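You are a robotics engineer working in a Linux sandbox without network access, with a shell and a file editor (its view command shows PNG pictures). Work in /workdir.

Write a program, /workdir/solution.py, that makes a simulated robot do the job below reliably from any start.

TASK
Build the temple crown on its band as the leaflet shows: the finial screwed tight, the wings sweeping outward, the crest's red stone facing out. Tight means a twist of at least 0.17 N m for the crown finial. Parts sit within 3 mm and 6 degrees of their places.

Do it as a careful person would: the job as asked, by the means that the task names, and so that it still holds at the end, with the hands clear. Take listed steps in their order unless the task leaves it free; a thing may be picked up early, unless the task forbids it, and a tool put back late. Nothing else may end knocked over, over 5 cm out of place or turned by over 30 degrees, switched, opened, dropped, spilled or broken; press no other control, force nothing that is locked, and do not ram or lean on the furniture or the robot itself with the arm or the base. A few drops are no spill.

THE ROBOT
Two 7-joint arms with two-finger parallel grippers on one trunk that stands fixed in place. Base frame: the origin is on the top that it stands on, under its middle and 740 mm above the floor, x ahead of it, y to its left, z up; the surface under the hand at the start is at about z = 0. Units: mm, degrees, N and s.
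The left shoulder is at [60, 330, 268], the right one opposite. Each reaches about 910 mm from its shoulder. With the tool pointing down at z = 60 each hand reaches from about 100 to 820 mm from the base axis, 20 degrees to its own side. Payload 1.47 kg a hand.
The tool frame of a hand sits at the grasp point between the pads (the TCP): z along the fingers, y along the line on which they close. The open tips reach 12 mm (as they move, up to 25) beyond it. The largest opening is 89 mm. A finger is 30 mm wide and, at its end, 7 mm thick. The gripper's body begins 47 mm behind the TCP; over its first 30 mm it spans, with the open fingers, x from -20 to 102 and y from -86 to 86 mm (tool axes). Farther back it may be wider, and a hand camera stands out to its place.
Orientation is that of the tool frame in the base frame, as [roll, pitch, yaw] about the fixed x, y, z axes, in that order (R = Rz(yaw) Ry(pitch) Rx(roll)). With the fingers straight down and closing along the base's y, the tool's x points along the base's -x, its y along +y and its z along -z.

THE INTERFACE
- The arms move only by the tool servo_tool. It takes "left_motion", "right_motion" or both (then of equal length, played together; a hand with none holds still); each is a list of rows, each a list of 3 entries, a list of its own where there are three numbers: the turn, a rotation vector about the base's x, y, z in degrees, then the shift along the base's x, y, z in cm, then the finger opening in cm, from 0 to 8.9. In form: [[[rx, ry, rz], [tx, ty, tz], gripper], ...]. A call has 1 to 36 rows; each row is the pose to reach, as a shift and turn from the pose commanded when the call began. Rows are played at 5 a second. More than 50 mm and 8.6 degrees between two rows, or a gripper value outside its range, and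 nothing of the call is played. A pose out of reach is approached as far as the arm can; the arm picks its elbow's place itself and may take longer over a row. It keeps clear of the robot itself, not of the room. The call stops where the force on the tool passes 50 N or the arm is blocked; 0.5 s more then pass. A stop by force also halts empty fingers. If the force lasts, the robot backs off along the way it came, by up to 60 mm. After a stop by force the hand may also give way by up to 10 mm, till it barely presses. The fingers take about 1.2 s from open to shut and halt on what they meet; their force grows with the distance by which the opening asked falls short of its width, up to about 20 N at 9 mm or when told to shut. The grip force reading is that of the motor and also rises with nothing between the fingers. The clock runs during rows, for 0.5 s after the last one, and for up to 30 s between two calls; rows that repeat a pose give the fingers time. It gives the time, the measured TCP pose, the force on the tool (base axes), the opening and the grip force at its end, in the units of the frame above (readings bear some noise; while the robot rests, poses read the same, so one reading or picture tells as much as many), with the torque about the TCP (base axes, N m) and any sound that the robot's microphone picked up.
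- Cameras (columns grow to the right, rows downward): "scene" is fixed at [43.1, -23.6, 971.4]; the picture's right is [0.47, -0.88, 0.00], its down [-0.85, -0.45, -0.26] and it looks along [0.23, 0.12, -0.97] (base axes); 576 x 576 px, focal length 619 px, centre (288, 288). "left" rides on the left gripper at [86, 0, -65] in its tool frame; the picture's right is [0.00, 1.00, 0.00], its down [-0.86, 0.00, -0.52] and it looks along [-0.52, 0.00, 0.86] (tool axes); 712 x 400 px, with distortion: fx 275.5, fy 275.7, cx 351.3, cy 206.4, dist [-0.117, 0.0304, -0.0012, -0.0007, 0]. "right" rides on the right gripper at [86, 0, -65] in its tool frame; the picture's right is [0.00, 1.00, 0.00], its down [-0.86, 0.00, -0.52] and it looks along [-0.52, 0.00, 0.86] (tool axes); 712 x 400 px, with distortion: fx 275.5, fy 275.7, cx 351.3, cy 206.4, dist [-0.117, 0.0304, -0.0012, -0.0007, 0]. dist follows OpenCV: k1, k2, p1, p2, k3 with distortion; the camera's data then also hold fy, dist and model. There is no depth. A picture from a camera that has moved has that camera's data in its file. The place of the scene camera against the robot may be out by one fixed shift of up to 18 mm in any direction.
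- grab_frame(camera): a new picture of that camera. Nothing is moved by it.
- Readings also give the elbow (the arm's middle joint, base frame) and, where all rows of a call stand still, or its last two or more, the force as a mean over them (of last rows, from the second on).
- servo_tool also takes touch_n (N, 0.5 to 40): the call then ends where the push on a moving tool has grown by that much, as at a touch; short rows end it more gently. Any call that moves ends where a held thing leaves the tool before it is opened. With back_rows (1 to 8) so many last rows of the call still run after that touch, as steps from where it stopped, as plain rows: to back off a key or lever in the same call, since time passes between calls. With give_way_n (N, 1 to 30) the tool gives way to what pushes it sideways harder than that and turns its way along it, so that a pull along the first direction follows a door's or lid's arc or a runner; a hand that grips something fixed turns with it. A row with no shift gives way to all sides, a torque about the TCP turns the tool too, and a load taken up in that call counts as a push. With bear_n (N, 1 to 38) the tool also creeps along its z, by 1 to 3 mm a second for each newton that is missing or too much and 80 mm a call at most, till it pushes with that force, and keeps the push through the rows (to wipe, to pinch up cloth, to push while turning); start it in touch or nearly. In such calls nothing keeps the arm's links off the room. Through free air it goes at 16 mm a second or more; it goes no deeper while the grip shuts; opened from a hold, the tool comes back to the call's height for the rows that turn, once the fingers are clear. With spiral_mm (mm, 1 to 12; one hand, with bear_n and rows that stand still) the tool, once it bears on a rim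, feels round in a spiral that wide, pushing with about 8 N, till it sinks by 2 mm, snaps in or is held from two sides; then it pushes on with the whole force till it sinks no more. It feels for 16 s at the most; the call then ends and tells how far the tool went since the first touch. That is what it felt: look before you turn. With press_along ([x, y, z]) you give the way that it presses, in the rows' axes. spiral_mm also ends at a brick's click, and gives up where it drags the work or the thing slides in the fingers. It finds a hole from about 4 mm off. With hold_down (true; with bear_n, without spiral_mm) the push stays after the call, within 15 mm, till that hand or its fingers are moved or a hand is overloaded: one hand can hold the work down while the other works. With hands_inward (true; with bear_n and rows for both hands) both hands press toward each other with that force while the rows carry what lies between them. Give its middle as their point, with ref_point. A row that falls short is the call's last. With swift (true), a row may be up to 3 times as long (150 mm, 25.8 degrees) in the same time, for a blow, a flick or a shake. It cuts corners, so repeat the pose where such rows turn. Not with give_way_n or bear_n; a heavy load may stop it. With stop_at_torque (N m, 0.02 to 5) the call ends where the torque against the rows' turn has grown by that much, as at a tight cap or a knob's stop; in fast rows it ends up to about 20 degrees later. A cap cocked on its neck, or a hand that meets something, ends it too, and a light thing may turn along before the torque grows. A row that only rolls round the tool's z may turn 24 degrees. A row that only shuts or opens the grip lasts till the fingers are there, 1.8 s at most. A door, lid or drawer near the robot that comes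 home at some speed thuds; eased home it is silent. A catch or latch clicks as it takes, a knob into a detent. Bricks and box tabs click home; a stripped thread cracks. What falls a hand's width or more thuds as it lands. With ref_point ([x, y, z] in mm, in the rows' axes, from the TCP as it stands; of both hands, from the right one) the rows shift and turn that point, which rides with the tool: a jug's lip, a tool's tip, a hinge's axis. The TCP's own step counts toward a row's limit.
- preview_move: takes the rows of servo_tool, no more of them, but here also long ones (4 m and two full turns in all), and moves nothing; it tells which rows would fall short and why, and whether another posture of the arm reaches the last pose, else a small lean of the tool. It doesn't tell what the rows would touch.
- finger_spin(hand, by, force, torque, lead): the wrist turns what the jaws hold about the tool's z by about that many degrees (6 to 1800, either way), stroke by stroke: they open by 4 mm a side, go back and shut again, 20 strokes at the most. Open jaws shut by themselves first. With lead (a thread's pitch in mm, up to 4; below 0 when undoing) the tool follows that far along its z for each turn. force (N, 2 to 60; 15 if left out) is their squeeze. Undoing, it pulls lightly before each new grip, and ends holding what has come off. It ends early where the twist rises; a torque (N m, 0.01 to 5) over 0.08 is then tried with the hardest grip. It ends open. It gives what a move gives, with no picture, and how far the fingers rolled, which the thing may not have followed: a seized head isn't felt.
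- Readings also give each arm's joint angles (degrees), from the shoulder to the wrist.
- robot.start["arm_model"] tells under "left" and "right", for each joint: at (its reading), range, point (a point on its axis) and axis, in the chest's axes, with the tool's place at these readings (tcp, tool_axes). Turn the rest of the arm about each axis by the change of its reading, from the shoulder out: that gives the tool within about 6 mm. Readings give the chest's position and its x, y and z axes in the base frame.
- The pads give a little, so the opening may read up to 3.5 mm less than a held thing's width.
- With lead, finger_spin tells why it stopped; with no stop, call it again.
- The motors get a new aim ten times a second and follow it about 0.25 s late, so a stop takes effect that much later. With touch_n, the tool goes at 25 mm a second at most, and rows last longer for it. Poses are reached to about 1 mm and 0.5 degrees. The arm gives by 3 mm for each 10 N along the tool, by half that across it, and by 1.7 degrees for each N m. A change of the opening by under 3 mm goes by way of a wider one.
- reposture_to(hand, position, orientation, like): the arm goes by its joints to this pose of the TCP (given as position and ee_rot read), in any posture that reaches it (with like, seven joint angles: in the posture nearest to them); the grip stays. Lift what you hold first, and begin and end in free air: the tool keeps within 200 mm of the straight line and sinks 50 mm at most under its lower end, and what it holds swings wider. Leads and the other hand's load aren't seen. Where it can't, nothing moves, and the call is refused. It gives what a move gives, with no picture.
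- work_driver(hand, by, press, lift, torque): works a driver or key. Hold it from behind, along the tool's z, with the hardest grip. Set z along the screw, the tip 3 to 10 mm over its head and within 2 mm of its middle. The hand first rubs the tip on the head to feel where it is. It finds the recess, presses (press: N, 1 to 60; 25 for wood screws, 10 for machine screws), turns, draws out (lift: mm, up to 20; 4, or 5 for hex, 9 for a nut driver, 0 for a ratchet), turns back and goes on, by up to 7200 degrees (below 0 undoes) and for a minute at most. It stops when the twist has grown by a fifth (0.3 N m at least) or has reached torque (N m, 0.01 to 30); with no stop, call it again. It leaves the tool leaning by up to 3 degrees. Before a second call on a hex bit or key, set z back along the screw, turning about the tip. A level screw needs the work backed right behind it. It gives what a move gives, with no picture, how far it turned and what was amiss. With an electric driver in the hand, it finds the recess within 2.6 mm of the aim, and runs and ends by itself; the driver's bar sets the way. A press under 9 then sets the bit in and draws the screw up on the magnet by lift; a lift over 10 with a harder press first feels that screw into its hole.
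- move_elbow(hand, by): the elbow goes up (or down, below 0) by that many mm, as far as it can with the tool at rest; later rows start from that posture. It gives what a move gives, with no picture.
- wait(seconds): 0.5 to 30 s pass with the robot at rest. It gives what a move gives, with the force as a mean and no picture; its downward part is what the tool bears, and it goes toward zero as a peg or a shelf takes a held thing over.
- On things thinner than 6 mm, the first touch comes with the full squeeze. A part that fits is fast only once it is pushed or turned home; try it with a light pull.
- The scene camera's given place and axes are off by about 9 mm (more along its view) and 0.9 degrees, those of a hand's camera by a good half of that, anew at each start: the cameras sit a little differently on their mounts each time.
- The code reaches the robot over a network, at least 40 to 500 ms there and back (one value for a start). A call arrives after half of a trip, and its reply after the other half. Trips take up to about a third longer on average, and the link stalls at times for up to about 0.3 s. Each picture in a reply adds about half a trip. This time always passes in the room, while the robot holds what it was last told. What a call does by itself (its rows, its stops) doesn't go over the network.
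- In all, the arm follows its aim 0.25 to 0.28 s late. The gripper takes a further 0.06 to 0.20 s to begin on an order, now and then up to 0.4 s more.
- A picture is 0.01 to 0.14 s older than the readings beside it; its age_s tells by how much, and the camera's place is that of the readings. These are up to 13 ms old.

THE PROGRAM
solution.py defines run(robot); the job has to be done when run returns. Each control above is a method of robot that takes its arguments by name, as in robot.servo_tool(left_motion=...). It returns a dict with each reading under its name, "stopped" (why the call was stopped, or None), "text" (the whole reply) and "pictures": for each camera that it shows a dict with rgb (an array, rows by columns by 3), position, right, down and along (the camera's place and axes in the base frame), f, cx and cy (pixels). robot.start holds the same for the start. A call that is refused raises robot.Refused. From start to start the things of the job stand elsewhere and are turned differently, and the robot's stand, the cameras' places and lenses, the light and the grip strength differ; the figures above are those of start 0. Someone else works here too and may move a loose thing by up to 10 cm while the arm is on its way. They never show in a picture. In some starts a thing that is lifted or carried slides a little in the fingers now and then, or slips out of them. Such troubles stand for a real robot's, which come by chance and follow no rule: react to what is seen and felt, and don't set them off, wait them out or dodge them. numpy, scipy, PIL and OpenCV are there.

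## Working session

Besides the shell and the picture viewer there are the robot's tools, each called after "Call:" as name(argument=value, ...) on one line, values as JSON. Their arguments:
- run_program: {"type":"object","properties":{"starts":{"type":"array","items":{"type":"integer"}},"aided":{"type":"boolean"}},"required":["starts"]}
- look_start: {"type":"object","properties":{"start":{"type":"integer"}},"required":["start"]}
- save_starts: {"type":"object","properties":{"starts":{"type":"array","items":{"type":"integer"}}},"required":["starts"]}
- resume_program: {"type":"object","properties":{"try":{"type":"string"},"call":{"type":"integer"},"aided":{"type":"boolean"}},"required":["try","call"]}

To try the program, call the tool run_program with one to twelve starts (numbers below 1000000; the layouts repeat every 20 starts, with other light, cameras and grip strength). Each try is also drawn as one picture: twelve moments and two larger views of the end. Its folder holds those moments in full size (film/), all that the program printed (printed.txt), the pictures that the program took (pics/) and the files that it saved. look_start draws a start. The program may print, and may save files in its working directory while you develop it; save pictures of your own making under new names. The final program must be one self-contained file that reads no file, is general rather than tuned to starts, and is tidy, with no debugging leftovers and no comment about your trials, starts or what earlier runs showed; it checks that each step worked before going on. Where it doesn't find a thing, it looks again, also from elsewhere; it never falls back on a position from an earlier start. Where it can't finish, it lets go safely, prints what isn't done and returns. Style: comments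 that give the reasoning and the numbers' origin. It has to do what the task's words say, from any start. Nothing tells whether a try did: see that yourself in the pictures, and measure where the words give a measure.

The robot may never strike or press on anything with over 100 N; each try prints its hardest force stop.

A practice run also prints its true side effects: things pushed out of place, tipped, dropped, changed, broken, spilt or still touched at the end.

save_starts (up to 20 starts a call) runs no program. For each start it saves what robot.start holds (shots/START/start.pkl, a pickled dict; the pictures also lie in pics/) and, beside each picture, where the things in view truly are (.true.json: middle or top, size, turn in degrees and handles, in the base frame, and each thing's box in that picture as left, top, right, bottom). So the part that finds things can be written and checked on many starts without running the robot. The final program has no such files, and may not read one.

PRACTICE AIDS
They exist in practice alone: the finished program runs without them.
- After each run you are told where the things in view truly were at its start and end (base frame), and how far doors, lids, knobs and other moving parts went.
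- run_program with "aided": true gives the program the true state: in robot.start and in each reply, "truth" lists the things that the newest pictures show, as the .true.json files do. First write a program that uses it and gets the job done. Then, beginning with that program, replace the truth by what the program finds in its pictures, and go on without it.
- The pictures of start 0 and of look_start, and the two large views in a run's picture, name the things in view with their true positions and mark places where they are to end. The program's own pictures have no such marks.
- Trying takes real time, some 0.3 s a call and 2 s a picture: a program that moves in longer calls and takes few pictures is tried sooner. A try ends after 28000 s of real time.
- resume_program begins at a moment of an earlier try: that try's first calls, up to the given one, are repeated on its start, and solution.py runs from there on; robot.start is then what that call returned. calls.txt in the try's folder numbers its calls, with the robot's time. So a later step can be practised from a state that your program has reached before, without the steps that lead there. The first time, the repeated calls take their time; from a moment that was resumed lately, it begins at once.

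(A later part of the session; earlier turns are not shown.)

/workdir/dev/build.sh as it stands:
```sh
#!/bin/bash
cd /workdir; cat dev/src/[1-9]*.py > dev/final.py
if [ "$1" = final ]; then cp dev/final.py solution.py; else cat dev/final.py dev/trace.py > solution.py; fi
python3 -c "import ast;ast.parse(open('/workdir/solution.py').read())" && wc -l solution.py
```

```bash
cd /workdir; cat dev/src/30_* 
```

```text
# --------------------------------------------------------------------------- moving an arm

TRAVEL_FLOOR = 205  # a hand crosses the table above this: the finished crown is 189 mm high


class Trouble(Exception):
    """A step did not work out. It may be tried again."""


class OutOfReach(Trouble):
    """An arm found no way to its goal."""


def still(opening, rows=1):
    return [[[0, 0, 0], [0, 0, 0], opening / 10]] * rows


def straight(start, goal, step=45, turn=8.4):
    """Poses up to the goal, within what one row may shift and turn (50 mm, 8.6 degrees)."""
    distance, angle = apart(start, goal)
    count = int(np.ceil(max(distance / step, angle / turn, 1)))
    return [between(start, goal, share) for share in np.linspace(0, 1, count + 1)[1:]]


def overhead(poses, points):
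    """The poses, raised until the points, and a part hanging 50 mm under them, clear everything on the table."""
    poses = poses.copy()
    poses[:, 2, 3] = np.maximum(poses[:, 2, 3], TRAVEL_FLOOR + 50 - (poses[:, 2, :3] @ points.T).min(axis=1))
    return poses


class Arm:
    """One arm with its gripper and camera."""

    def __init__(self, robot, side):
        self.robot, self.side, self.reply = robot, side, robot.start
        chest = shifted(robot.start["chest position"])
        chest[:3, :3] = np.array(robot.start["chest axes"]).T
        self.chain = Chain(robot.start["arm_model"][side], chest)
        self.shoulder = self.chain.points[0]
        self.outward = np.sign(self.shoulder[1])
        self.column = column(LINK_RADIUS, 0, self.shoulder[2] + 62, *self.shoulder[:2])
        self.opening = FULL_OPENING  # as ordered
        self.mount_error = np.eye(4)  # from the camera's given pose to its true one
        self.part = self.grips = self.held = None  # what the hand holds, how, and its pose in the tool frame
        self.partner = None
        self.missed = []  # poses that turned out to be out of reach

    def reading(self, name):
        return np.array(self.reply[f"{self.side}_{name}"], float)

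    @property
    def pose(self):
        pose = shifted(self.reading("position"))
        pose[:3, :3] = Rotation.from_euler("xyz", self.reading("ee_rot"), degrees=True).as_matrix()
        return pose

    @property
    def width(self):
        return float(np.clip(self.reading("width"), 0, FULL_OPENING))

    @property
    def stopped(self):
        return self.reply["stopped"]

    def holds(self):
        """The pads give, but never down to nothing, even on a 4 mm plate."""
        return self.part is not None and self.width > 1.5

    def holds_edges(self):
        return self.part.flat and self.grips.width > PLATE

    def hand_solids(self):
        return [solid.at(self.pose) for solid in PALM + finger_solids(self.width)]

    def solids(self):
        joints = self.reading("joint angles")[None]
        # The upper arm leaves the shoulder sideways, along the second joint's axis.
        side = self.chain.forward(joints)[2][0, 1]
        links = np.vstack([self.shoulder, self.shoulder + 130 * side, self.chain.link_points(joints)[0]])
        return (self.hand_solids() + [solid.at(self.pose) for solid in CAMERA_BODY]
                + [column(LINK_RADIUS, 0, np.linalg.norm(b - a)).at(shifted(a) @ swing(Z, b - a))
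                   for a, b in zip(links, links[1:])])

    def load_solids(self):
        return [solid.at(self.pose @ self.held) for solid in self.part.solids] if self.part else []

    def room(self, poses, joints, points, solids):
        """The clearance of hand and links, less a margin that grows away from the fingertips."""
        margins = 0.5 + 0.05 * np.maximum(np.linalg.norm(points, axis=1) - 30, 0)
        return np.minimum(clearance(moved(poses, points), solids, margins),
                          clearance(self.chain.link_points(joints), solids, LINK_RADIUS + 5))

    def leeway(self, poses, joints, points):
        """How far hand and links stay out of the room that the robot insists on round its own body."""
        hand, links = moved(poses, points[::3]), self.chain.link_points(joints)
        gaps = ((MAST, 5, 55), ([self.column], 40, 40), ([self.partner.column], 85, 100),
                (self.partner.solids(), 50, 100))
        return np.min([np.minimum(clearance(hand, solids, hand_gap), clearance(links, solids, link_gap))
                       for solids, hand_gap, link_gap in gaps], axis=0)

    def merit(self, poses, points, solids, floors=(), slack=0):
        """How comfortable each pose is, up to 12; -inf where it is out of reach or, by over `slack`, out of room.

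        The fingertips may press 0.8 mm into the floors, which takes about 2 N.
        """
        merits, over_floor = np.full(len(poses), -np.inf), 0.05 * (points[:, 2].max() - points[:, 2]) - 0.8
        usable = (poses[:, 2, :3] @ points[::3].T).min(axis=1) + poses[:, 2, 3] > -0.8 - slack
        for missed in self.missed:
            usable &= ((np.linalg.norm((place(poses) - place(missed))[:, :2], axis=1) > 40)
                       | (np.linalg.norm(turn_of(poses @ inverse(missed)), axis=1) > 25))
        for some in np.array_split(np.flatnonzero(usable), usable.sum() // 300 + 1):  # in batches, to spare memory
            some = some[clearance(moved(poses[some], points), floors, over_floor, far=1.0) + slack > 0]
            above = overhead(poses[some], points)
            (joints, joints_above), spares = (np.split(result, 2)
                                              for result in self.chain.solve(np.vstack([poses[some], above])))
            spare = np.minimum(*spares) - 1
            kept = (spare > 0) & (np.abs(joints[:, 6] - joints_above[:, 6]) < 180)
            some, joints = some[kept], joints[kept]
            room = self.room(poses[some], joints, points, solids) + slack
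            leeway = np.minimum(self.leeway(poses[some], joints, points),
                                self.leeway(above[kept], joints_above[kept], points))
            shares = np.clip([room / 4, spare[kept] / 25, leeway / 40], 0, 1)
            merits[some] = np.where(shares.min(axis=0) > 0, 4 * np.sqrt(shares).sum(axis=0), -np.inf)
        return merits

    def call(self, control, **arguments):
        try:
            self.reply = getattr(self.robot, control)(**arguments)
        except self.robot.Refused as refusal:
            raise Trouble(f"{control} was refused: {refusal}")

    def rows(self, rows, **options):
        self.call("servo_tool", **{self.side + "_motion": rows}, **options)

    def rows_for(self, path, origin):
        return [[turn_of(pose @ inverse(origin)).tolist(), ((place(pose) - place(origin)) / 10).tolist(),
                 self.opening / 10] for pose in path]

    def play(self, path, **options):
        """Follows the poses until the path ends or the robot stops."""
        origin = self.pose
        for first in range(0, len(path), 36):
            piece = path[first:first + 36]
            self.rows(self.rows_for(piece, origin), **options)
            origin = piece[-1]
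            if self.stopped:
                return

    def glide(self, goal, step=25, **options):
        self.play(straight(self.pose, goal, step), **options)

    def set_opening(self, opening):
        self.opening = float(np.clip(opening, 0, FULL_OPENING))
        self.rows(still(self.opening))

    def settle(self, goal, height_play=1.0):
        """Joint friction leaves a move up to 1.5 mm off; damped corrections bring that under 0.4 mm."""
        for _ in range(6):
            error = place(goal) - place(self.pose)
            if np.linalg.norm(error[:2]) < 0.4 and abs(error[2]) < height_play and apart(self.pose, goal)[1] < 0.7:
                return
            self.glide(between(self.pose, goal, 0.7))

    def route(self, goal, solids):
        """Poses with their postures that lead to the goal by steady turns of the joints, clear of everything."""
        points = hand_points(max(self.width, self.opening))[::2]
        if self.part:
            points = np.vstack([points, moved(self.held, self.part.points)])
        solids = solids + self.partner.load_solids() + [column(2000, 0, TRAVEL_FLOOR - 25)]
        start, end = self.reading("joint angles"), self.chain.solve(goal[None])[0][0]
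        middle = self.chain.forward((start + end)[None] / 2)[0][0]
        outward = unit((place(middle) - self.shoulder) * [1, 1, 0])
        asides = [outward * out for out in (0, 70, -70, 140, -140)] + [X * 100, X * 200]  # the latter, round the mast
        detours = np.array([shifted(Z * up + aside) @ middle for up in (0, 50, 110, 180) for aside in asides])
        postures, spares = self.chain.solve(detours)
        routes, rooms = [[start, end]] + [[start, posture, end] for posture in postures[spares > 3]], []
        for route in routes:
            joints = np.vstack([np.linspace(a, b, 20) for a, b in zip(route, route[1:])])[1:-1]
            poses = self.chain.forward(joints)[0]
            rooms.append(min(self.room(poses, joints, points, solids).min(), self.leeway(poses, joints, points).min()))
            if rooms[-1] > 10:
                break
        if max(rooms) < -5:
            return []
        route = routes[np.argmax(rooms)]
        postures = [stage for a, b in zip(route, route[1:]) for stage in self.chain.stages(a, b)]
        return list(zip([*self.chain.forward(np.array(postures))[0][:-1], goal], postures))

    def swing_to(self, pose, joints):
        """Goes by its joints, since rows let the elbow drift; if that is refused, by rows along the same path.

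        Returns whether it got there.
        """
        angles = Rotation.from_matrix(pose[:3, :3]).as_euler("xyz", degrees=True)
        try:
            self.call("reposture_to", hand=self.side, position=place(pose).tolist(), orientation=angles.tolist(),
                      like=joints.tolist())
        except Trouble:
            for stage in [*self.chain.forward(np.linspace(self.reading("joint angles"), joints, 7))[0][1:-1], pose]:
                self.glide(stage, 45)
                if self.stopped or apart(self.pose, stage)[0] > 30:
                    break
        self.check_unstopped()
        return apart(self.pose, pose)[0] < 30

    def travel(self, goal, solids):
        """Goes up, across above everything on the table, and down to the goal."""
        up, over = overhead(np.array([self.pose, goal]), hand_points(self.width))
        if apart(self.pose, up)[0] > 10:
            self.glide(up, 45)
            self.check_unstopped()
        for pose, joints in self.route(over, solids):
            if not self.swing_to(pose, joints):
                break
        if apart(self.pose, over)[0] < 10 < apart(self.pose, goal)[0]:
            self.glide(goal, 45)
            self.check_unstopped()
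        distance, angle = apart(self.pose, goal)
        if distance > 12 or angle > 4:
            self.missed.append(goal)
            raise OutOfReach(f"the {self.side} arm cannot reach its goal")

    def check_unstopped(self):
        if self.stopped:
            raise Trouble(f"the {self.side} arm was stopped on its way: {self.stopped}")

    def park(self, solids):
        """Moves out to the arm's own side, which leaves the whole board to the other one."""
        goal = shifted(self.shoulder * [1, 1, 0] + [170, 440 * self.outward, 290]) @ pointing(30 * self.outward, 0)
        if apart(self.pose, goal)[0] > 20:
            self.travel(goal, solids)

    def look(self):
        self.rows(still(self.opening, 2))  # a picture is older than its readings, so the hand has to be at rest
        picture = self.robot.grab_frame(camera=self.side)["pictures"][self.side]
        return View(picture, self, self.pose, self.hand_solids() + self.partner.solids())

    def look_at(self, target, heading, tilt, distance, solids):
        """A list with a picture of the target, from the pose asked for or a comfortable one near it, if there is one."""
        changes = np.array(list(itertools.product((0, 12, -12, 25, -25, 40, -40), (0, 10, -10, -20), (0, 40))))
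        poses = []
        for turn, lean, back in changes:
            tool = pointing(heading + turn, tilt + lean)
            poses.append(shifted(target - moved(tool @ CAMERA_MOUNT, Z * (distance + back))[0]) @ tool)
        everything = solids + [column(2000, 0, TRAVEL_FLOOR - 45)] + self.partner.load_solids()
        merits = self.merit(np.array(poses), hand_points(FULL_OPENING), everything) - np.abs(changes).sum(axis=1) / 15
        if not np.isfinite(merits.max()):
            return []
        try:
            self.travel(poses[np.argmax(merits)], solids)
        except OutOfReach:
            return []
        if self.opening < FULL_OPENING:
            self.set_opening(FULL_OPENING)
        return [self.look()]
```

```bash
cd /workdir; cat dev/src/40_* 
```

```text
# --------------------------------------------------------------------------- shapes as a camera sees them

# A tone is a mix of red, green and blue that is higher inside an edge than outside it.
BRIGHT = np.array([0.1, 0.7, 0.2])  # little red, so that the red felt counts as dark
GOLDEN = np.array([0.3, 0.8, -1.1])
GREY = np.array([-1.2, 0.8, 0.4])  # grey against the red felt
EITHER = np.zeros(3)  # any change of colour will do
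PLATE = 4  # the thickness of fan, wings and crest


def edge_samples(points, tangents, first, second, tone, sharp):
    """Rows of: point, tangent, normals of the two faces that meet there, tone, and whether it is a crease.

    A smooth edge shows only where it is the silhouette; a crease shows whenever its first face does.
    """
    columns = np.broadcast_arrays(points, unit(tangents), unit(first), unit(second), tone, np.full(3, float(sharp)))
    return np.concatenate(columns, axis=-1).reshape(-1, 18)[:, :16]


def line(a, b, first, second, tone, spacing=2.0):
    a, b = np.array(a, float), np.array(b, float)
    count = max(1, int(np.linalg.norm(b - a) / spacing))
    return edge_samples(a + np.outer((np.arange(count) + 0.5) / count, b - a), b - a, first, second, tone, True)


def rectangle(centre, half_x, half_y, tone, spacing=2.0):
    """The rim of a level face."""
    return np.vstack([line(centre + out * depth - along * (length - 1), centre + out * depth + along * (length - 1),
                           Z, out, tone, spacing)
                      for out, depth, along, length in ((X, half_x, Y, half_y), (-X, half_x, Y, half_y),
                                                        (Y, half_y, X, half_x), (-Y, half_y, X, half_x))])


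def spokes(count):
    angles = np.arange(count) * 2 * np.pi / count
    return np.stack([np.cos(angles), np.sin(angles), np.zeros(count)], axis=1)


def rim(radius, height, tone, up=1, side=(1, 0)):
    """The round edge of a level face that looks up (or down); side is the normal of the wall, (out, up)."""
    out = spokes(int(np.clip(radius * 3, 16, 100)))
    return edge_samples(out * radius + Z * height, np.cross(Z, out), Z * up, out * side[0] + Z * side[1], tone, True)


def wall(profile, tone):
    """The silhouette of a turned surface; the profile lists (radius, height) from the bottom upward."""
    profile, out, half_step = np.array(profile, float), spokes(60), np.tan(np.pi / 60)
    around, slopes = np.cross(Z, out), unit(np.diff(profile, axis=0))
    normals = [out * rise - Z * spread for spread, rise in slopes]
    samples = [edge_samples(out * radius + Z * height, around, below, above, tone, False)
               for (radius, height), below, above in zip(profile[1:], normals, normals[1:])
               if np.cross(below[0], above[0])[1] < 0]  # a hollow is never a silhouette
    for low, high, (spread, rise), normal in zip(profile, profile[1:], slopes, normals):
        count = max(1, round(np.linalg.norm(high - low) / 2))
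        skew = around * half_step * rise
        samples += [edge_samples(out * radius + Z * height, out * spread + Z * rise, normal + skew, normal - skew,
                                 tone, False)
                    for radius, height in low + np.outer((np.arange(count) + 0.5) / count, high - low)]
    return np.vstack(samples)


def cutout(corners, tone):
    """The silhouette of a plate in the x-z plane; its corners (x, z) run anticlockwise from the tab."""
    corners = np.array([[x, 0, z] for x, z in corners], float)
    edges = np.vstack([line(a + face * PLATE / 2, b + face * PLATE / 2, face, np.cross(Y, b - a), tone)
                       for a, b in zip(corners, corners[1:]) for face in (Y, -Y)])
    edges[:, 15] = 0
    return edges


def lenient(edges):
    """A hue fails in glare and off the felt, so every second point of these edges takes any change of colour."""
    edges[1::2, 12:15] = EITHER
    return edges


class Shape:
    """Edges for finding a thing in pictures, solids that enclose it, and cores that can hide its own edges."""

    def __init__(self, name, edges, solids, cores=()):
        self.name, self.edges, self.solids, self.cores = name, np.vstack(edges), solids, cores
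        self.points = np.vstack([solid.surface(7) for solid in solids] or [np.zeros(3)])
        self.middle = (self.points.min(axis=0) + self.points.max(axis=0)) / 2

    def covers(self, pose):
        """Solids that are sure to be there when the shape is at this pose."""
        return []

    def outline(self, eye):
        """The edges that show from the eye (in the shape's frame): points, tangents, outward directions, tones."""
        points, tangents, first, second, tones = (self.edges[:, k:k + 3] for k in range(0, 15, 3))
        sight = unit(eye - points)
        sees_first, sees_second = np.sum(first * sight, axis=1) > 0, np.sum(second * sight, axis=1) > 0
        crease = sees_first & sees_second & (self.edges[:, 15] > 0)
        shown = np.flatnonzero((crease | (sees_first != sees_second))
                               & (np.abs(np.sum(tangents * sight, axis=1)) < 0.95))
        for core in self.cores:
            shown = shown[~core.hides(points[shown], eye, -0.6)]
        off_first = second - first * np.sum(first * second, axis=1, keepdims=True)
        outward = np.where(crease[:, None], off_first, first + second)[shown]
        across = unit(np.cross(tangents[shown], sight[shown]))
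        return points[shown], tangents[shown], across * np.sign(np.sum(across * outward, axis=1))[:, None], tones[shown]


class Thing:
    """A shape at a pose. `doubt` is how far the pose may be off: mm along, then degrees about the axes of `axes`."""

    def __init__(self, shape, pose, doubt=(0,) * 6, axes=None):
        self.shape, self.pose, self.doubt = shape, pose, np.array(doubt, float)
        self.axes = shifted(self.middle) if axes is None else axes
        self.support = 0.0  # the share of its edges that the last fit found in the pictures
        self.exposed = 0  # the number of edge points that had a chance to show

    @property
    def middle(self):
        return moved(self.pose, self.shape.middle)[0]

    def solids(self):
        return [solid.at(self.pose) for solid in self.shape.solids]

    def edge_points(self):
        return moved(self.pose, self.shape.edges[:, :3])


class View:
    """A picture from the camera of an arm, with the tool's pose at the time, or else from the scene camera."""

    def __init__(self, picture, arm=None, tool=None, hiders=()):
        self.picture, self.arm, self.tool, self.hiders = picture, arm, tool, hiders
        self.rgb = cv2.GaussianBlur(picture["rgb"].astype(np.float32), (0, 0), 0.6)

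    @property
    def camera(self):
        if self.arm is None:
            return np.vstack([np.array([self.picture[key] for key in ("right", "down", "along", "position")]).T,
                              [0, 0, 0, 1]])
        # The tool's reading is good to 0.2 mm; the place that comes with a picture only to 1 mm.
        return self.tool @ CAMERA_MOUNT @ self.arm.mount_error

    def project(self, points):
        """Pixel positions, by OpenCV's lens model; points far outside the picture get one outside it."""
        camera, lens = self.camera, self.picture
        local = (points - place(camera)) @ camera[:3, :3]
        depth = np.maximum(local[..., 2], 1e-3)
        x, y = np.clip(local[..., 0] / depth, -2.5, 2.5), np.clip(local[..., 1] / depth, -2.5, 2.5)
        k1, k2, p1, p2, k3 = lens.get("dist", np.zeros(5))
        r2 = x * x + y * y
        gain = 1 + r2 * (k1 + r2 * (k2 + r2 * k3))
        return np.stack([lens["f"] * (x * gain + 2 * p1 * x * y + p2 * (r2 + 2 * x * x)) + lens["cx"],
                         lens.get("fy", lens["f"]) * (y * gain + p1 * (r2 + 2 * y * y) + 2 * p2 * x * y) + lens["cy"]],
                        axis=-1)

    def grain(self, point):
        """The pixels that count as one at that point: from nearer than 200 mm, a shape's own errors outweigh them."""
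        return max(1.0, 200 / np.linalg.norm(place(self.camera) - point))

    def frames(self, points):
        pixels = self.project(points)
        return np.all((pixels > 6) & (pixels < np.array(self.rgb.shape[1::-1]) - 7), axis=-1)

    def shows(self, points, others=()):
        """Whether the points are in the picture with no finger or other solid in front of them."""
        shown, eye, solids = self.frames(points), place(self.camera), [*self.hiders, *others]
        if shown.any() and solids:
            # Only a solid whose bounding ball reaches into the cone of sight needs the exact test.
            sight = points[shown].mean(axis=0) - eye
            balls = np.array([solid.middle for solid in solids]) - eye
            spans = np.array([solid.size + 1 for solid in solids]) / np.linalg.norm(balls, axis=1)
            gaps = angle_between(balls, sight) - np.degrees(np.arcsin(np.minimum(spans, 1)))
            for k in np.flatnonzero(gaps < angle_between(points[shown] - eye, sight).max()):
                shown[shown] = ~solids[k].hides(points[shown], eye, 1.0)
        return shown

    def expects(self, shape, pose, others):
        """The shape's edges that should show: points, their pixels per mm outward, normals in the picture, tones."""
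        points, tangents, outward, tones = shape.outline(moved(inverse(pose), place(self.camera))[0])
        shown = self.shows(moved(pose, points), [*others, *shape.covers(pose)])
        points, tangents, outward = moved(pose, points[shown]), tangents[shown], outward[shown] @ pose[:3, :3].T
        pixels = self.project(points)
        normals = unit(self.project(points + tangents @ pose[:3, :3].T * 0.1) - pixels)[:, ::-1] * [1, -1]
        rates = np.sum((self.project(points + outward * 0.1) - pixels) * normals, axis=1, keepdims=True) / 0.1
        return points, outward * np.abs(rates), normals * np.sign(rates), tones[shown]

    def colours(self, pixels):
        grid = pixels.reshape(len(pixels), -1, 2).astype(np.float32)
        found = cv2.remap(self.rgb, grid, None, cv2.INTER_LINEAR, borderMode=cv2.BORDER_REPLICATE)
        return found.reshape(pixels.shape[:-1] + (3,))


def edge_strength(inner, outer, tones):
    """The step of the tone from outside to inside, as a share of the brightness there."""
    step = inner - outer
    toned = np.where(np.any(tones != 0, axis=-1), np.sum(step * tones, axis=-1), np.linalg.norm(step, axis=-1) / 1.5)
    return toned, toned / ((inner + outer).mean(axis=-1) / 2 + 30)


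def firmness(contrast):
    """0 for grain and soft shading, 1 for a clear edge."""
    return np.clip((contrast - 0.03) / 0.12, 0, 1)


def match_edges(thing, view, reach, others=()):
    """Searches across each expected edge, up to `reach` grains, for the real one.

    Returns the edge points, the grains that the edge moves per mm of each, the grains that it is off,
    and how firmly it was found.
    """
    points, rates, normals, tones = view.expects(thing.shape, thing.pose, others)
    if not len(points):
        return points, rates, np.zeros(0), np.zeros(0)
    pixels, along = view.project(points), normals[:, ::-1] * [1, -1]
    grain = view.grain(points.mean(axis=0))
    reach *= grain
    offsets = np.arange(-reach - 1.5, reach + 1.6, 0.5)
    profiles = np.mean([view.colours((pixels + along * side)[:, None] + normals[:, None] * offsets[:, None])
                        for side in (-1, 0, 1)], axis=0)
    step, contrast = edge_strength(profiles[:, :-4], profiles[:, 4:], tones[:, None])
    before, peak, after, offsets = step[:, :-2], step[:, 1:-1], step[:, 2:], offsets[3:-3]
    firm = firmness(contrast[:, 1:-1]) * (peak >= before) * (peak > after)
    best = np.arange(len(points)), np.argmax(firm * (np.abs(contrast[:, 1:-1]) ** 0.5)
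                                             * np.exp(-(offsets / reach) ** 2), axis=1)
    fraction = (after[best] - before[best]) / np.maximum(2 * (2 * peak[best] - before[best] - after[best]), 1e-6)
    return points, rates / grain, (offsets[best[1]] + 0.5 * np.clip(fraction, -0.5, 0.5)) / grain, firm[best]


MOUNT_DOUBT = np.array([8, 8, 8, 0.7, 0.7, 0.7])  # mm and degrees by which a camera may sit off its mount


def nudged(pose, axes, change):
    return axes @ shifted(change[:3]) @ turned(change[3:]) @ inverse(axes) @ pose


def fit(things, views, reaches, calibrate=(), others=()):
    """Moves the things, and the mounts of the cameras named, until the shapes' edges lie on the pictures' edges.

    This is Gauss-Newton with the doubts as priors. The search narrows from one reach to the next.
    """
    doubt = np.concatenate([thing.doubt for thing in things] + [MOUNT_DOUBT for _ in calibrate])
    origins = [thing.pose for thing in things] + [arm.mount_error for arm in calibrate]
    change = np.zeros(len(doubt))
    for reach in reaches:
        normal, pull = np.zeros((len(doubt),) * 2), np.zeros(len(doubt))
        for number, thing in enumerate(things):
            blockers = list(others) + [solid for other in things if other is not thing for solid in other.solids()]
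            found = expected = 0
            for view in views:
                points, rates, offsets, firm = match_edges(thing, view, reach, blockers)
                found, expected = found + np.sum(firm * np.exp(-offsets ** 2)), expected + len(points)
                jacobian = np.zeros((len(points), len(doubt)))
                movers = [(number, thing.axes, 1)] + [(len(things) + k, view.camera, -1)
                                                      for k, arm in enumerate(calibrate) if arm is view.arm]
                for k, axes, sign in movers:
                    levers = np.radians(np.cross(points - place(axes), rates))
                    jacobian[:, 6 * k:6 * k + 6] = sign * np.hstack([rates @ axes[:3, :3], levers @ axes[:3, :3]])
                weights = firm / (1 + (offsets / (reach / 3)) ** 2) ** 2
                normal += jacobian.T @ (jacobian * weights[:, None])
                pull += jacobian.T @ (offsets * weights)
            thing.support, thing.exposed = found / max(expected, 20), expected
        prior = 1 / np.maximum(doubt, 1e-4) ** 2
        change += np.linalg.solve(normal + np.diag(prior), pull - prior * change)
        for thing, origin, step in zip(things, origins, change.reshape(-1, 6)):
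            thing.pose = nudged(origin, thing.axes, step)
        for arm, origin, step in zip(calibrate, origins[len(things):], change.reshape(-1, 6)[len(things):]):
            arm.mount_error = origin @ nudged(np.eye(4), np.eye(4), step)
```

```bash
cd /workdir; cat dev/src/50_* dev/src/60_*; cat dev/trace.py; cat dev/lg; cat dev/mkx.sh; cat dev/x6.py
```

```text
# --------------------------------------------------------------------------- the board and the crown
# All sizes were measured from calibrated hand camera pictures. A part's frame is at its foot, z up.

BOARD_TOP, BOARD_HALF = 12, np.array([162, 322])  # with 2 mm to spare at the sides, as for the band's bed
BOARD = Shape("board", [rectangle(Z * BOARD_TOP, 149.9, 309.9, -BRIGHT, 10),
                        rectangle(Z * 11.2, 159.8, 319.7, BRIGHT, 10)], [])
FLOORS = [column(2000, -100, 0), Solid([*-BOARD_HALF, -100], [*BOARD_HALF, BOARD_TOP])]
# Room left for what stands round the board: the leaflet leans back behind it, a heaped basket is to its left
# and folded shirts are to its right.
SURROUNDINGS = [Solid([0, -900, -100], [400, 900, 400], frame=shifted(X * 170) @ turned(Y * 33)),
                Solid([-170, 322, 0], [400, 900, 70]), Solid([-170, 335, 0], [400, 900, 160]),
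                Solid([-170, -900, 0], [400, -325, 50])]
HOLDER = Solid([-15, -9, 0], [15, 9, 13])  # the wooden block that a plate stands in, in the plate's frame
HOLDER_FLOOR = 2  # above the felt

# The band's frame is level with the table, 12 mm under its bed. The crest's socket is toward -y.
ROD_TOP, SOCKET_TOP, SOCKET_FLOOR = 158, 60, 47
SOCKETS = [(0, 40, 12.4), (47.5, 0, 9.4), (-47.5, 0, 9.4), (0, -40, 9.4)]  # x, y, half the length
SOCKET_STONE = np.array([0, -46, 52])
BAND_RIMS = [rim(35.1, 64.9, BRIGHT), lenient(rim(75.1, 32.8, GREY)), wall([(2.6, 75), (2.6, 140)], EITHER)]
SOCKET_RIMS = [edges for x, y, half in SOCKETS
               for edges in (rectangle(np.array([x, y, SOCKET_TOP - 0.3]), half, 5.25, BRIGHT),
                             rectangle(np.array([x, y, SOCKET_TOP + 0.2]), half - 2.9, 2.35, -BRIGHT))]
BED, DRUM, ROD = column(77, BOARD_TOP, 33), column(35.5, 33, 65), column(3, 65, ROD_TOP)
SOCKET_BODIES = [Solid([x - half, y - 5.25, 44], [x + half, y + 5.25, SOCKET_TOP]) for x, y, half in SOCKETS]


class Grips:
    """Ways to hold a part that all find it equally wide: tool poses in its frame, each with a cost."""

    def __init__(self, width, poses_and_costs, margin=13):
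        self.width = width
        self.poses, self.costs = (np.array(values) for values in zip(*poses_and_costs))
        self.approach = min(width + 2 * margin, FULL_OPENING)  # the opening that goes down over it
        # The tower leaves a finger hardly any room behind a plate's face.
        self.release = min(width + (5 if width == PLATE else 9), FULL_OPENING)


class Part(Shape):
    """A shape that can be handled: a flat one, or else a turned one.

    Its `grips` are firm; its `pinches` use only a corner of the pads, for when it has fallen over.
    """

    def __init__(self, name, edges, solids, cores, grips, pinches, flat):
        super().__init__(name, edges, solids, cores)
        self.grips, self.pinches, self.flat = grips, pinches, flat
        self.spins = all_round(1 if flat else 24)  # the turns that leave it the same

    def in_holder(self, pose):
        """Nothing else keeps a plate upright on the board."""
        return self.flat and pose[2, 2] > 0.98 and pose[2, 3] < BOARD_TOP + 8

    def covers(self, pose):
        return [HOLDER.at(pose)] if self.in_holder(pose) else []

    def standing(self):
        """The usual postures: in a holder, square to the board; else upright, astride the board's edge or upturned."""
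        return all_round(4) if self.flat else [turned(-Y * tilt) for tilt in (0, 20, 180)]

    def tumbled(self):
        """All postures, in steps of about 20 degrees."""
        tilts = range(0, 91, 18) if self in (FAN, CREST) else range(0, 181, 20)  # their two sides have one outline
        leans = [lean for tilt in tilts
                 for lean in all_round(max(1, round(18 * np.sin(np.radians(tilt)))), turned(Y * tilt))]
        if not self.flat:
            return leans
        return [lean @ turn for lean in leans for turn in all_round(4 if self is FAN else 20, turned(X * 90))]


def grip_at(point, orientation, width, side, depth):
    """The tool pose that has the point `depth` behind the fingertips and `side` off the pads' middle."""
    return shifted(point) @ orientation @ shifted([-side, 0, depth - fingertip(width)])


def round_part(name, edges, solids, cores, waist):
    """A turned part, held across its widest ring, `waist` above its foot."""
    width, grips = 2 * solids[0].half[0], []
    for tilt in (0, 15, -15, 30, -30, 40, -40, 50, -50, 60, -60):
        # The waist is as far inside both edges of the pad as leaves the pad's corner 2.5 mm above the foot.
        inset = (waist - 2.5) / (np.cos(np.radians(tilt)) + abs(np.sin(np.radians(tilt))))
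        side = np.sign(tilt) * (inset - PAD)
        grips.append((grip_at(Z * waist, pointing(0, tilt), width, side, inset), abs(tilt) / 12))
    pinches = [(grip_at(Z * waist, pointing(0, tilt), width, side, depth), 24 / min(depth, PAD - abs(side)))
               for tilt in range(-170, 181, 10) for side in (-10, -5, 0, 5, 10) for depth in (5, 9)]
    return Part(name, edges, solids, cores, [Grips(width, grips)], [Grips(width, pinches, margin=7)], flat=False)


def tier(name, profile):
    (base, _), (bulge, waist), _, (top, height) = profile
    edges = [rim(top, height, BRIGHT, side=(1, 0.4)), rim(3.2, height, -BRIGHT), wall(profile, EITHER),
             rim(base, 0, BRIGHT, up=-1)[::2], rim(3.2, 0, -BRIGHT, up=-1)]
    solids = [column(bulge, 0, waist), column(bulge, waist, height, taper=bulge - top - 0.5)]
    return round_part(name, edges, solids, [column(top, 0, height)], waist)


def slab(left, right, bottom, top):
    return Solid([left, -PLATE / 2, bottom], [right, PLATE / 2, top])


def face_grips(points):
    """Pads on a plate's faces, over one of the points (x, z). Over the tab it is least apt to swivel."""
    return Grips(PLATE, [(grip_at([x, 0, z], pointing(heading, tilt), PLATE, side, 10),
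                          np.hypot(2 * x, z - 30) / 20 + abs(side) / 10 + abs(tilt) / 30)
                         for (x, z), heading, tilt, side
                         in itertools.product(points, (0, 180), range(-60, 61, 10), (-7, 0, 7))])


def edge_grips(width, x, z):
    """Pads on a plate's edges, across the point (x, z)."""
    return Grips(width, [(grip_at([x, 0, z], pointing(heading, tilt), width, side, 10), abs(side) / 10 + abs(tilt) / 20)
                         for heading, tilt, side in itertools.product((90, -90), range(-70, 71, 10), (-7, 0, 7))])


def edge_pinches(width, x, z, skew):
    """The same on a line turned by the skew, with the pads' corners dipping only a little past the plate's middle."""
    pinches = []
    for heading, tilt, dip in itertools.product((90, -90), (35, 50, 60, 75, 90), (1.2, 2.5, 5, 9)):
        # The plate's middle cuts a corner off the pad; the point goes half-way along that cut.
        along_tip = min(dip / np.cos(np.radians(tilt)), 2 * PAD)
        depth = (dip - along_tip / 2 * np.cos(np.radians(tilt))) / np.sin(np.radians(tilt))
        for sign in (1, -1):
            orientation = turned(Y * skew) @ pointing(heading, sign * tilt)
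            pinches.append((grip_at([x, 0, z], orientation, width, sign * (PAD - along_tip / 2), depth),
                            20 / (1 + dip) + abs(skew) / 20))
    return Grips(width, pinches, margin=6)


def tab_corners(half):
    return [(-half, 14), (-half, 0), (half, 0), (half, 14)]


def plate(name, corners, tab, tone, solids, grips, chords):
    """A flat ornament on a 14 mm tab; `tab` is half its width. It can be pinched across the chords."""
    edges = [lenient(cutout(tab_corners(tab) + corners + tab_corners(tab)[:1], tone))]
    return Part(name, edges, solids + [slab(-tab, tab, 0, 14)], [], grips,
                [edge_pinches(*chord) for chord in chords], flat=True)


LARGE = tier("large tier", [(28.2, 0), (29.2, 13), (26.3, 24.4), (24, 31)])
MEDIUM = tier("medium tier", [(22, 0), (23, 12.4), (20.4, 20.8), (18, 27)])
SMALL = tier("small tier", [(15.8, 0), (16.6, 10.4), (13.9, 17.6), (11.6, 23)])
FINIAL_BODY = [column(12.2, 0, 13), column(7.1, 13, 29)]
FINIAL_PROFILE = [(0, 0), (12.2, 0), (12.2, 13), (7.1, 16.8), (10, 25), (7, 30), (3.2, 36), (0.6, 42)]
FINIAL = round_part("finial", [lenient(wall(FINIAL_PROFILE, GOLDEN))],
                    FINIAL_BODY + [column(10, 18, 30), column(5, 30, 42)], FINIAL_BODY, 9)
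FAN = plate("fan", [(40.8 * np.sin(a), 53.1 - 40.8 * np.cos(a)) for a in np.radians(np.linspace(17, 343, 45))], 9,
            EITHER, [column(40.8, -PLATE / 2, PLATE / 2).at(shifted(Z * 53.1) @ turned(X * 90))],
            [edge_grips(81.6, 0, 53.1), face_grips([(-20, 74), (20, 74)])],
            [(81.6, 0, 53.1, skew) for skew in (0, 25, -25, 50, -50)])
FAN_TAB = Shape("tab", [cutout(tab_corners(9), EITHER)], FAN.solids[1:], FAN.solids[:1])
# A wing sweeps toward its +x.
WING = plate("wing", [(10, 14), (16, 23.2), (20.8, 42), (23, 64.5), (3, 56), (-9, 42), (-12, 27), (-8.8, 14)], 6,
             GOLDEN, [slab(-12, 17, 14, 28), slab(-11, 22, 28, 48), slab(-3, 23, 48, 57), slab(8, 23, 57, 64)],
             [face_grips([(6, 40), (12, 48), (13, 54)])],
             [(28.6, 3.9, 33.8, 13), (31.3, 3.5, 32.6, 37), (70.7, 8.5, 32.3, -66)])
CREST_SIDE = [(9.8, 14), (16.8, 24), (19.2, 35.6), (14.4, 49.3)]
CREST = plate("crest", CREST_SIDE + [(0, 68.6)] + [(-x, z) for x, z in CREST_SIDE[::-1]], 6, GOLDEN,
              [slab(-19, 19, 14, 50), slab(-12, 12, 50, 59), slab(-5, 5, 59, 68)],
              [face_grips([(-11, 48), (-7, 53), (7, 53), (11, 48)]), edge_grips(38.4, 0, 35.6)],
              [(38.4, 0, 35.6, 0), (40.6, 1.2, 36.7, 39), (40.6, -1.2, 36.7, -39), (68.6, 0, 34.3, 90)])
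CREST_STONE = np.array([0, -2.5, 37])

# The leaflet's steps, with each part's seat in the band's frame. The stone and the wings' tips point outward.
FLIP = turned(Z * 180)
STEPS = [(LARGE, shifted(Z * 66)), (MEDIUM, shifted(Z * 97)), (SMALL, shifted(Z * 124)), (FINIAL, shifted(Z * 147)),
         (FAN, shifted([0, 40, SOCKET_FLOOR])), (WING, shifted([47.5, 0, SOCKET_FLOOR])),
         (WING, shifted([-47.5, 0, SOCKET_FLOOR]) @ FLIP), (CREST, shifted([0, -40, SOCKET_FLOOR]))]
THREAD_LENGTH, THREAD_PITCH = 6.5, 1.5  # the finial meets the thread this far above its seat


def band_shape(mounted, with_sockets=True):
    """The band, partly hidden by the parts on it. Without its sockets and plates it looks the same all round."""
    solids = [DRUM, ROD] + SOCKET_BODIES * with_sockets + [solid.at(seat) for part, seat in mounted
                                                           for solid in part.solids if with_sockets or not part.flat]
    return Shape("band", BAND_RIMS + SOCKET_RIMS * with_sockets, solids, solids)


# --------------------------------------------------------------------------- finding things

# Of a thing's edges, 0.5 to 0.8 show on the thing itself; under 0.2 at any one wrong pose, and up to 0.4 at the
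# best of many. The share that has to show where the thing is known to be, where it should be, and anywhere:
FAINT, FOUND, SURE = 0.27, 0.42, 0.5


def likeness(shape, poses, view, others):
    """For poses that differ by a small shift: how much of the shape's outline the picture shows there, 0 to 1."""
    middle = poses[len(poses) // 2]
    points, _, normals, tones = view.expects(shape, middle, others)
    if not len(points):
        return np.zeros(len(poses))
    some = slice(None, None, len(points) // 40 + 1)
    pixels = view.project(points[some] + (place(poses) - place(middle))[:, None])
    across = 2 * view.grain(place(middle)) * normals[some]
    contrast = edge_strength(view.colours(pixels - across), view.colours(pixels + across), tones[some])[1]
    return firmness(contrast / 2).sum(axis=1) / max(len(points[some]), 20)


def best_views(views, point, others, count):
    """Views that show the point from about 200 mm away, and from directions that differ."""
    views = [view for view in views if view.shows(point[None], others)[0]]
    sights, chosen = np.array([place(view.camera) - point for view in views]).reshape(-1, 3), []
    faults = np.abs(np.log(np.linalg.norm(sights, axis=1) / 200))
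    for _ in range(min(count, len(views))):
        best = np.argmin(faults)
        chosen.append(views[best])
        faults += np.exp(-angle_between(sights, sights[best]) / 20)
        faults[best] = np.inf
    return chosen


def search(shape, guesses, doubt, others=(), tries=3, axes=None):
    """The best fit of the shape from the likeliest guesses. A guess is an array of shifted poses with its views."""
    rivals = [(np.zeros(len(poses)), poses, views) for poses, views in guesses if views]
    for k in range(max([len(views) for _, views in guesses], default=0)):
        rivals = sorted([(scores + likeness(shape, poses, views[k % len(views)], others), poses, views)
                         for scores, poses, views in rivals], key=lambda rival: -rival[0].max())
        if k:  # one picture may mislead; from the second on, the worse two thirds drop out with each
            rivals = rivals[:max(len(rivals) // 3, 3 * tries)]
    best = Thing(shape, np.eye(4))
    for scores, poses, views in rivals[:tries]:
        thing = Thing(shape, poses[np.argmax(scores)], doubt, axes)
        fit([thing], views, (4, 3, 2, 1.5), others=others)
        best = max(best, thing, key=lambda candidate: candidate.support)
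    return best


def follow_tab(fan, views, others=()):
    """The fan's disc fits at any spin, so its tab is sought on its own, all round the disc.

    Turns the fan to suit, if it is far out. Returns whether the tab showed.
    """
    hub = fan.pose @ shifted(FAN.solids[0].middle)
    spins = [nudged(fan.pose, hub, np.r_[0, 0, 0, Y * spin]) for spin in range(0, 360, 3)]
    tab = search(FAN_TAB, [(pose[None], views) for pose in spins], (0.1, 0.1, 0.1, 0.1, 2, 0.1), others, axes=hub)
    if tab.support > SURE and apart(tab.pose, fan.pose)[1] > 6:
        fan.pose = tab.pose
    return tab.support > SURE


def stone_side(pose, stone, beside, views, others):
    """Above 0 if a red stone is at that point of the -y side, below 0 if it is on the far side, 0 if unseen.

    Gold and silver both mirror the red felt, so the stone's redness is weighed against the metal `beside` mm away.
    """
    seen = []
    for side, frame in ((1, pose), (-1, pose @ FLIP)):
        points = moved(frame, stone + np.outer([0, -beside, beside], X))
        for view in views:
            facing = unit(place(view.camera) - points[0]) @ -frame[:3, 1]
            if facing > 0.25 and view.shows(points - frame[:3, 1] * 2, others).all():
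                colours = view.colours(view.project(points))
                green = colours[:, 1] / (colours[:, 0] + 10)
                seen.append(side * (green[1:].min() - green[0] - 0.1) * facing)
    return sum(seen)



# ---- dev tracing
import pickle, builtins, time, traceback
np.set_printoptions(precision=1, suppress=True, linewidth=220)
_LOG = open("log.txt", "w"); _S = dict(truth={}, n=0, clock=0, views=[])
def log(*a): builtins.print("%3d %5.0f %4.0f" % (_S['n'], _S['clock'], time.process_time()), *a, file=_LOG, flush=True)
class _Cap(BaseException): pass
_T = collections.Counter()
def print(*a):
    builtins.print(*a); log("PRINT", *a); _T[str(a)] += 1
    if _T[str(a)] >= (2 if 'no hand can' in str(a) else 3 if 'not to be seen' in str(a) else 9) or _S['n'] > 2600: raise _Cap()
_N = {'large tier': 'large crown tier', 'medium tier': 'medium crown tier', 'small tier': 'small crown tier', 'finial': 'crown finial', 'fan': 'round crown fan', 'wing': 'crown wing', 'crest': 'leaf crest', 'band': 'bedded crown band'}
def _desc(t):
    c = moved(t.pose, t.shape.middle if t.shape.name != 'band' else Z * 85)[0]; s = "%s %s tilt %.0f yaw %.0f sup %.2f" % (t.shape.name, c, angle_between(t.pose[:3, 2], Z), heading_of(t.pose[:3, 0]), t.support)
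    tr = _S['truth'].get(_N.get(t.shape.name))
    if tr:
        q = min(tr, key=lambda q: np.linalg.norm(q['centre'] - c)); s += " | err %s true tilt %s yaw %s" % (c - q['centre'], q.get('tilt', 0), q['yaw'])
    return s
def _wrap(cls, name, after=None, before=None):
    f = getattr(cls, name)
    def g(self, *a, **k):
        if before: before(self, *a, **k)
        try: r = f(self, *a, **k)
        except Trouble as e:
            if not getattr(e, 'said', 0): e.said = 1; log("TROUBLE in", name, e)
            raise
        if after: after(self, r, *a, **k)
        return r
    setattr(cls, name, g)
class _Robot:
    def __init__(s, r): s.r = r; s.start = r.start; s.Refused = r.Refused; s.note(r.start)
    def note(s, rep):
        T = {}
        for t in rep.get('truth') or []: T.setdefault(t['name'], []).append(t)
        _S['truth'].update(T); _S['clock'] = rep.get('clock', _S['clock'])
    def __getattr__(s, name):
        def f(**k):
            try: rep = getattr(s.r, name)(**k)
            except s.Refused as e: log('    REFUSED', name, str(e)[:200], {a: np.array(b) for a, b in k.items() if 'motion' not in a}); raise
            _S['n'] += 1; s.note(rep); tx = rep['text']
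            opts = {a: b for a, b in k.items() if 'motion' not in a and a not in ('position', 'orientation', 'like', 'hand')}
            if name == 'preview_move':
                if 'short' in tx: log('    preview', tx[:200])
            elif name == 'reposture_to' and not rep['stopped']:
                d = np.array(rep[k['hand'] + '_joint angles']) - k['like']
                if np.abs(d[[1, 3, 5]]).max() > 12 or abs(d[6]) > 40: log('    POSTURE', k['hand'], np.array(k['like']).round(), 'got', rep[k['hand'] + '_joint angles'], np.array(k['position']))
            elif name not in ('grab_frame', 'move_elbow'):
                h = k.get('hand') or ('left' if 'left_motion' in k else 'right')
                extra = [l.replace('the force on the tool changed by as much as was asked; the commanded pose is now the measured one', 'touch') for l in tx.splitlines() if not l.startswith(('left_', 'right_', 'clock', 'chest', 'truth')) and l.strip() and 'joints allow' not in l]
                if rep['stopped'] or name == 'finger_spin' or 'spiral_mm' in k or any(w in tx for w in ('reach', 'sound', 'heard', 'short')):
                    log("   ", name, h, opts, np.array(rep[h + '_position']), 'w', rep[h + '_width'], 'F', rep[h + '_contact_force'], '|', ' / '.join(extra)[:420])
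            return rep
        return f
def _keep(arm, v):
    if v is not None and not hasattr(v, 'k'):
        v.k = len(_S['views']); _S['views'].append(dict({k: x for k, x in v.picture.items() if k != 'rgb'}, jpg=cv2.imencode('.png', v.picture['rgb'])[1], side=arm.side, tool=v.tool, width=arm.width, hiders=[(s.low, s.high, s.cylinder, s.frame) for s in v.hiders], n=_S['n'], truth=dict(_S['truth']), held=(arm.part.name, arm.held.copy(), arm.grips.width) if arm.part else None, other=(arm.partner.part.name, arm.partner.held.copy(), arm.partner.pose) if arm.partner.part else None))
_wrap(Arm, 'look', _keep)
_wrap(Arm, 'look_at', lambda s, r, *a: not r and log('no view', s.side, a[:4]))
_wrap(Arm, 'travel', None)
_wrap(Arm, 'route', lambda s, r, goal, solids: len(r) != 1 and log('    route', len(r), s.side, place(s.pose), place(goal), s.reading('joint angles').round(), s.chain.solve(goal[None])[0][0].round()))
_wrap(Table, 'find_band', lambda s, r, v: log(_desc(s.band), 'board', place(s.board.pose), '%.2f' % s.board.support, [np.r_[place(a.mount_error), turn_of(a.mount_error)] for a in s.arms]))
_wrap(Table, 'find_parts', lambda s, r, v: [log('  found', _desc(t)) for t in s.loose], lambda s, v: log('find_parts views', [x.k for x in v]))
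_wrap(Table, 'refit_band', lambda s, r, v, *a: log('  refit', r, [x.k for x in v], _desc(s.band)))
_wrap(Table, 'find_at_seat', lambda s, r, v: log('  at seat', r and (_desc(r), 'off', place(inverse(s.band.pose @ STEPS[len(s.mounted)][1]) @ r.pose))))
def _plan(s, r, things, goals):
    part = things[0].shape
    if traceback.extract_stack(limit=3)[0].name == '<listcomp>' or things[0] not in s.table.loose: return
    if r is None: return log('PLAN none', part.name)
    sc, arm, t, spin, G, g = r; T = t.pose @ spin @ g
    log('PLAN', part.name, arm.side, '%.1f w%.0f' % (sc, G.width), 'grip', place(g), 'z', g[:3, 2].round(2).tolist(), 'x', g[:3, 0].round(2).tolist(), 'tool', place(T), 'heading %.0f' % heading_of(T[:3, 0]), arm.chain.solve(T[None])[0][0].round())
_wrap(Builder, 'plan', _plan)
_wrap(Builder, 'plan_push', lambda s, r, t: log('PUSH', r[0].side, place(r[1]), r[1][:3, 2], r[2]))
_wrap(Builder, 'pick', lambda s, r, p: log('  picked w', p.arm.width, p.arm.reading('grasp_force'), 'view', len(_S['views']) - 1))
def _mh(s, r, arm, v):
    d = arm.held @ inverse(_S['held']); t = Thing(arm.part, arm.pose @ arm.held); t.support = _S['last'].support
    log('  held views', [x.k for x in v], 'w', arm.width, 'kept sup %.2f' % _S['fit'].support, 'foot moved', place(arm.held) - place(_S['held']), 'turn', turn_of(d), _desc(t))
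_wrap(Builder, 'measure_hold', _mh, lambda s, arm, v: _S.update(held=arm.held.copy()))
_search = search
def search(*a, **k):
    r = _search(*a, **k)
    if a[0] is FAN_TAB: log('    tab %.2f' % r.support, r.exposed)
    else: _S['last'] = r
    return r
_fit = fit
def fit(things, views, *a, **k):
    _fit(things, views, *a, **k)
    if traceback.extract_stack(limit=2)[0].name == 'measure_hold': _S['fit'] = things[0]
    if traceback.extract_stack(limit=2)[0].name == 'pick': log('  hover', _desc(things[0]))
_wrap(Builder, 'insert', lambda s, r, arm, goal, depth: log('  inserted off', place(arm.pose @ arm.held) - place(goal), 'F', arm.reading('contact_force'), arm.reading('joint angles').round()))
for _n in ('seat', 'show', 'let_go', 'clear_hands', 'tighten', 'put_down', 'detour', 'bring', 'check_seat', 'step'): _wrap(Builder, _n)
_wrap(Table, 'changed_spots', lambda s, r, t: log('  changed spots', np.array(r)[:, :2].round().tolist() if r else []))
_wrap(Table, 'best_fit', lambda s, r, part, g, views, tries=6: tries > 6 and log('  tumbled', [x.k for x in views], _desc(r)))
_glance = Table.glance
def _g(s):
    v = _glance(s); _S.setdefault('scenes', []).append(dict({k: x for k, x in v.picture.items() if k != 'rgb'}, jpg=cv2.imencode('.png', v.picture['rgb'])[1], n=_S['n'], truth=dict(_S['truth']))); return v
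Table.glance = _g
_run = run
def run(robot):
    _init = Builder.__init__
    def init(s, r): _init(s, r); _S['b'] = s
    Builder.__init__ = init
    try: _run(_Robot(robot))
    except _Cap: builtins.print('DEV CAP')
    except Exception as e: log(traceback.format_exc()); builtins.print("CRASH", repr(e))
    finally:
        b = _S['b']; pickle.dump(dict(views=_S['views'], scenes=_S.get('scenes'), mounts={a.side: a.mount_error for a in b.arms}, band=b.table.band and b.table.band.pose, board=b.table.board and b.table.board.pose), open('trace.pkl', 'wb')); log('END')
#!/bin/bash
cut -c1-${W:-230} /workdir/runs/$1/log.txt | grep -v "${V:-  found\|refit True\|touch_n.*| .*touch}"
#!/bin/bash
# usage: mkx.sh experiment.py
cd /workdir; python3 - <<'EOP'
import pickle,numpy as np
s=pickle.load(open('/workdir/dev/state.pkl','rb'))
open('/workdir/dev/state.txt','w').write('STATE=%r\n'%({'mounts':{k:v.tolist() for k,v in s['mounts'].items()},'band':s['band'].tolist(),'board':s['board'].tolist()},))
EOP
dev/build.sh >/dev/null; cat dev/state.txt $1 >> solution.py

def _exp(robot):
    b = Builder(robot); tb = b.table; tb.survey()
    def lay(part, k):
        thing = [t for t in tb.loose if t.shape is part][0]; tb.park()
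        plan = b.plan([thing], thing.pose[None]); b.pick(plan); arm = plan.arm
        spot = place(tb.band.pose) + spokes(36)[k] * (100 if part.flat else 98)
        if part.flat:
            rests = np.array([shifted(spot + Z * 14) @ turned(Z * (k * 10 + s)) @ turned(X * r) @ shifted(-part.middle) for s in (0, 180) for r in (70, -70)])
            rests = raised(rests, 30)
        else: rests = np.array([shifted(spot + Z * 50) @ turned(Z * s) @ turned(Y * 100) @ shifted(-part.middle) @ q for s in range(0, 360, 45) for q in part.spins])
        tools = rests @ inverse(arm.held); m = arm.merit(tools, hand_points(arm.width), tb.solids(), tb.floors())
        if np.isfinite(m.max()): goal = tools[np.argmax(m)]
        else: goal = shifted(spot + Z * 90) @ pointing(heading_of(spot - arm.shoulder), 0) @ turned(X * 15); log('plain drop')
        arm.travel(goal, tb.surroundings()); arm.set_opening(arm.width + 12); arm.part = None; b.clear_hands(); return spot
    def find(part, spot):
        b.clear_hands(); tb.glance(); q = min(_S['truth'][_N[part.name]], key=lambda q: np.linalg.norm(q['centre'] - spot)); spot = np.array([*q['centre'][:2], 25.])
        near = tb.orbit(tb.nearest_arm(spot), spot, (-135, -45, 45, 135)); t = tb.best_fit(part, tb.rested(part, part.tumbled(), tb.around(spot, 12)), near, 30); tb.add(t, near); tb.park(); return t
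    for k, part in ((9, WING), (17, CREST), (12, SMALL), (5, FINIAL)):
        try:
            t = find(part, lay(part, k)); log('BEFORE', _desc(t), 'gap', np.linalg.norm((t.edge_points() - place(tb.band.pose))[:, :2], axis=1).min() - 75); b.push(t); tb.loose.remove(t)
            t = find(part, tb.vacated[0]); log('AFTER', _desc(t), tb.vacated, 'gap', np.linalg.norm((t.edge_points() - place(tb.band.pose))[:, :2], axis=1).min() - 75)
        except Trouble as e: log('T', e); b.clear_hands()
_run = _exp
_wrap(Builder, 'plan_push', lambda s, r, t: log('PUSH', r[0].side, place(r[1]), r[1][:3, 2], r[2]))
```

```bash
cd /workdir; ls runs | tail -30; V='xxxx' W=230 dev/lg 032_start25 | awk '$1>=440 && $1<=490' | grep -v 'route 2'; sed -n 460,480p runs/032_start25/calls.txt | cut -c1-220; cat dev/mkstate.py; cat runs/032_start25/printed.txt | tail -30
```

```text
021_start7
022_start0
022_start1
022_start5
022_start7
023_start0
023_start11
023_start16
023_start7
024_start0
024_start11
025_start11
026_start0
027_start0
028_start0
028_start11
028_start14
028_start15
029_start1
029_start16
029_start4
029_start5
030_start16
031_start16
032_start22
032_start23
032_start25
032_start28
032_start33
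032_start37
445   882   73   picked w 81.5 23.4 view 50
459   907   74     tab 0.75 68
459   907   74   held views [51, 52, 53] w 81.5 kept sup 0.69 foot moved [ 0.1  0.4 -0.2] turn [-0.4  0.5  0.3] fan [329.5 -59.9 277.1] tilt 1 yaw -180 sup 0.69 | err [0.5 0.1 0.1] true tilt 0 yaw -180.0
463   915   75   refit True [54] band [246.  -82.8  85. ] tilt 0 yaw 14 sup 0.82 | err [-0.   0.2 -0. ] true tilt 0 yaw 14.0
470   924   75     servo_tool right {'touch_n': 7} [236.2 -42.9 105.3] w 81.5 F [0.3, 0.1, -0.7] | stopped in row 3 (right hand): the force on the tool changed by as much as was asked; the commanded pose now lies on the row's line
470   924   75   inserted off [ 0.5 -0.6  0.7] F [ 0.3  0.1 -0.7] [ 63.  -2.   2. 140. -14.  59. -29.]
487   948   75   refit True [55, 56, 57] band [246.  -82.8  85. ] tilt 0 yaw 14 sup 0.82 | err [-0.   0.2 -0. ] true tilt 0 yaw 14.0
487   948   76     tab 0.19 69
487   948   76   at seat ('fan [236.2 -46.5  92.5] tilt 2 yaw 14 sup 0.53 | err [-0.8  0.5 -1.5] true tilt 5 yaw 14.0', 'off', array([-0.1, -0.8, -1.4]))
460 912.2 s reposture_to
461 913.6 s servo_tool
462 914.8 s servo_tool
463 915.1 s grab_frame
464 917.0 s servo_tool
465 918.0 s servo_tool
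466 919.0 s servo_tool
467 920.0 s servo_tool
468 921.0 s servo_tool
469 923.0 s servo_tool
470 924.5 s servo_tool
471 925.9 s servo_tool
472 927.9 s servo_tool
473 929.5 s servo_tool
474 933.0 s reposture_to
475 934.0 s servo_tool
476 935.2 s servo_tool
477 935.5 s grab_frame
478 936.8 s servo_tool
479 939.6 s reposture_to
480 940.6 s servo_tool
# usage: mkstate.py run  -> dev/state.pkl
import pickle,sys
d=pickle.load(open(f'/workdir/runs/{sys.argv[1]}/trace.pkl','rb')); pickle.dump({k:d[k] for k in('mounts','band','board')},open('/workdir/dev/state.pkl','wb')); print({k:d[k].round(1).tolist() for k in('band','board')})
Trouble: the crest had to be put down for a new grip
The crown is built.
```

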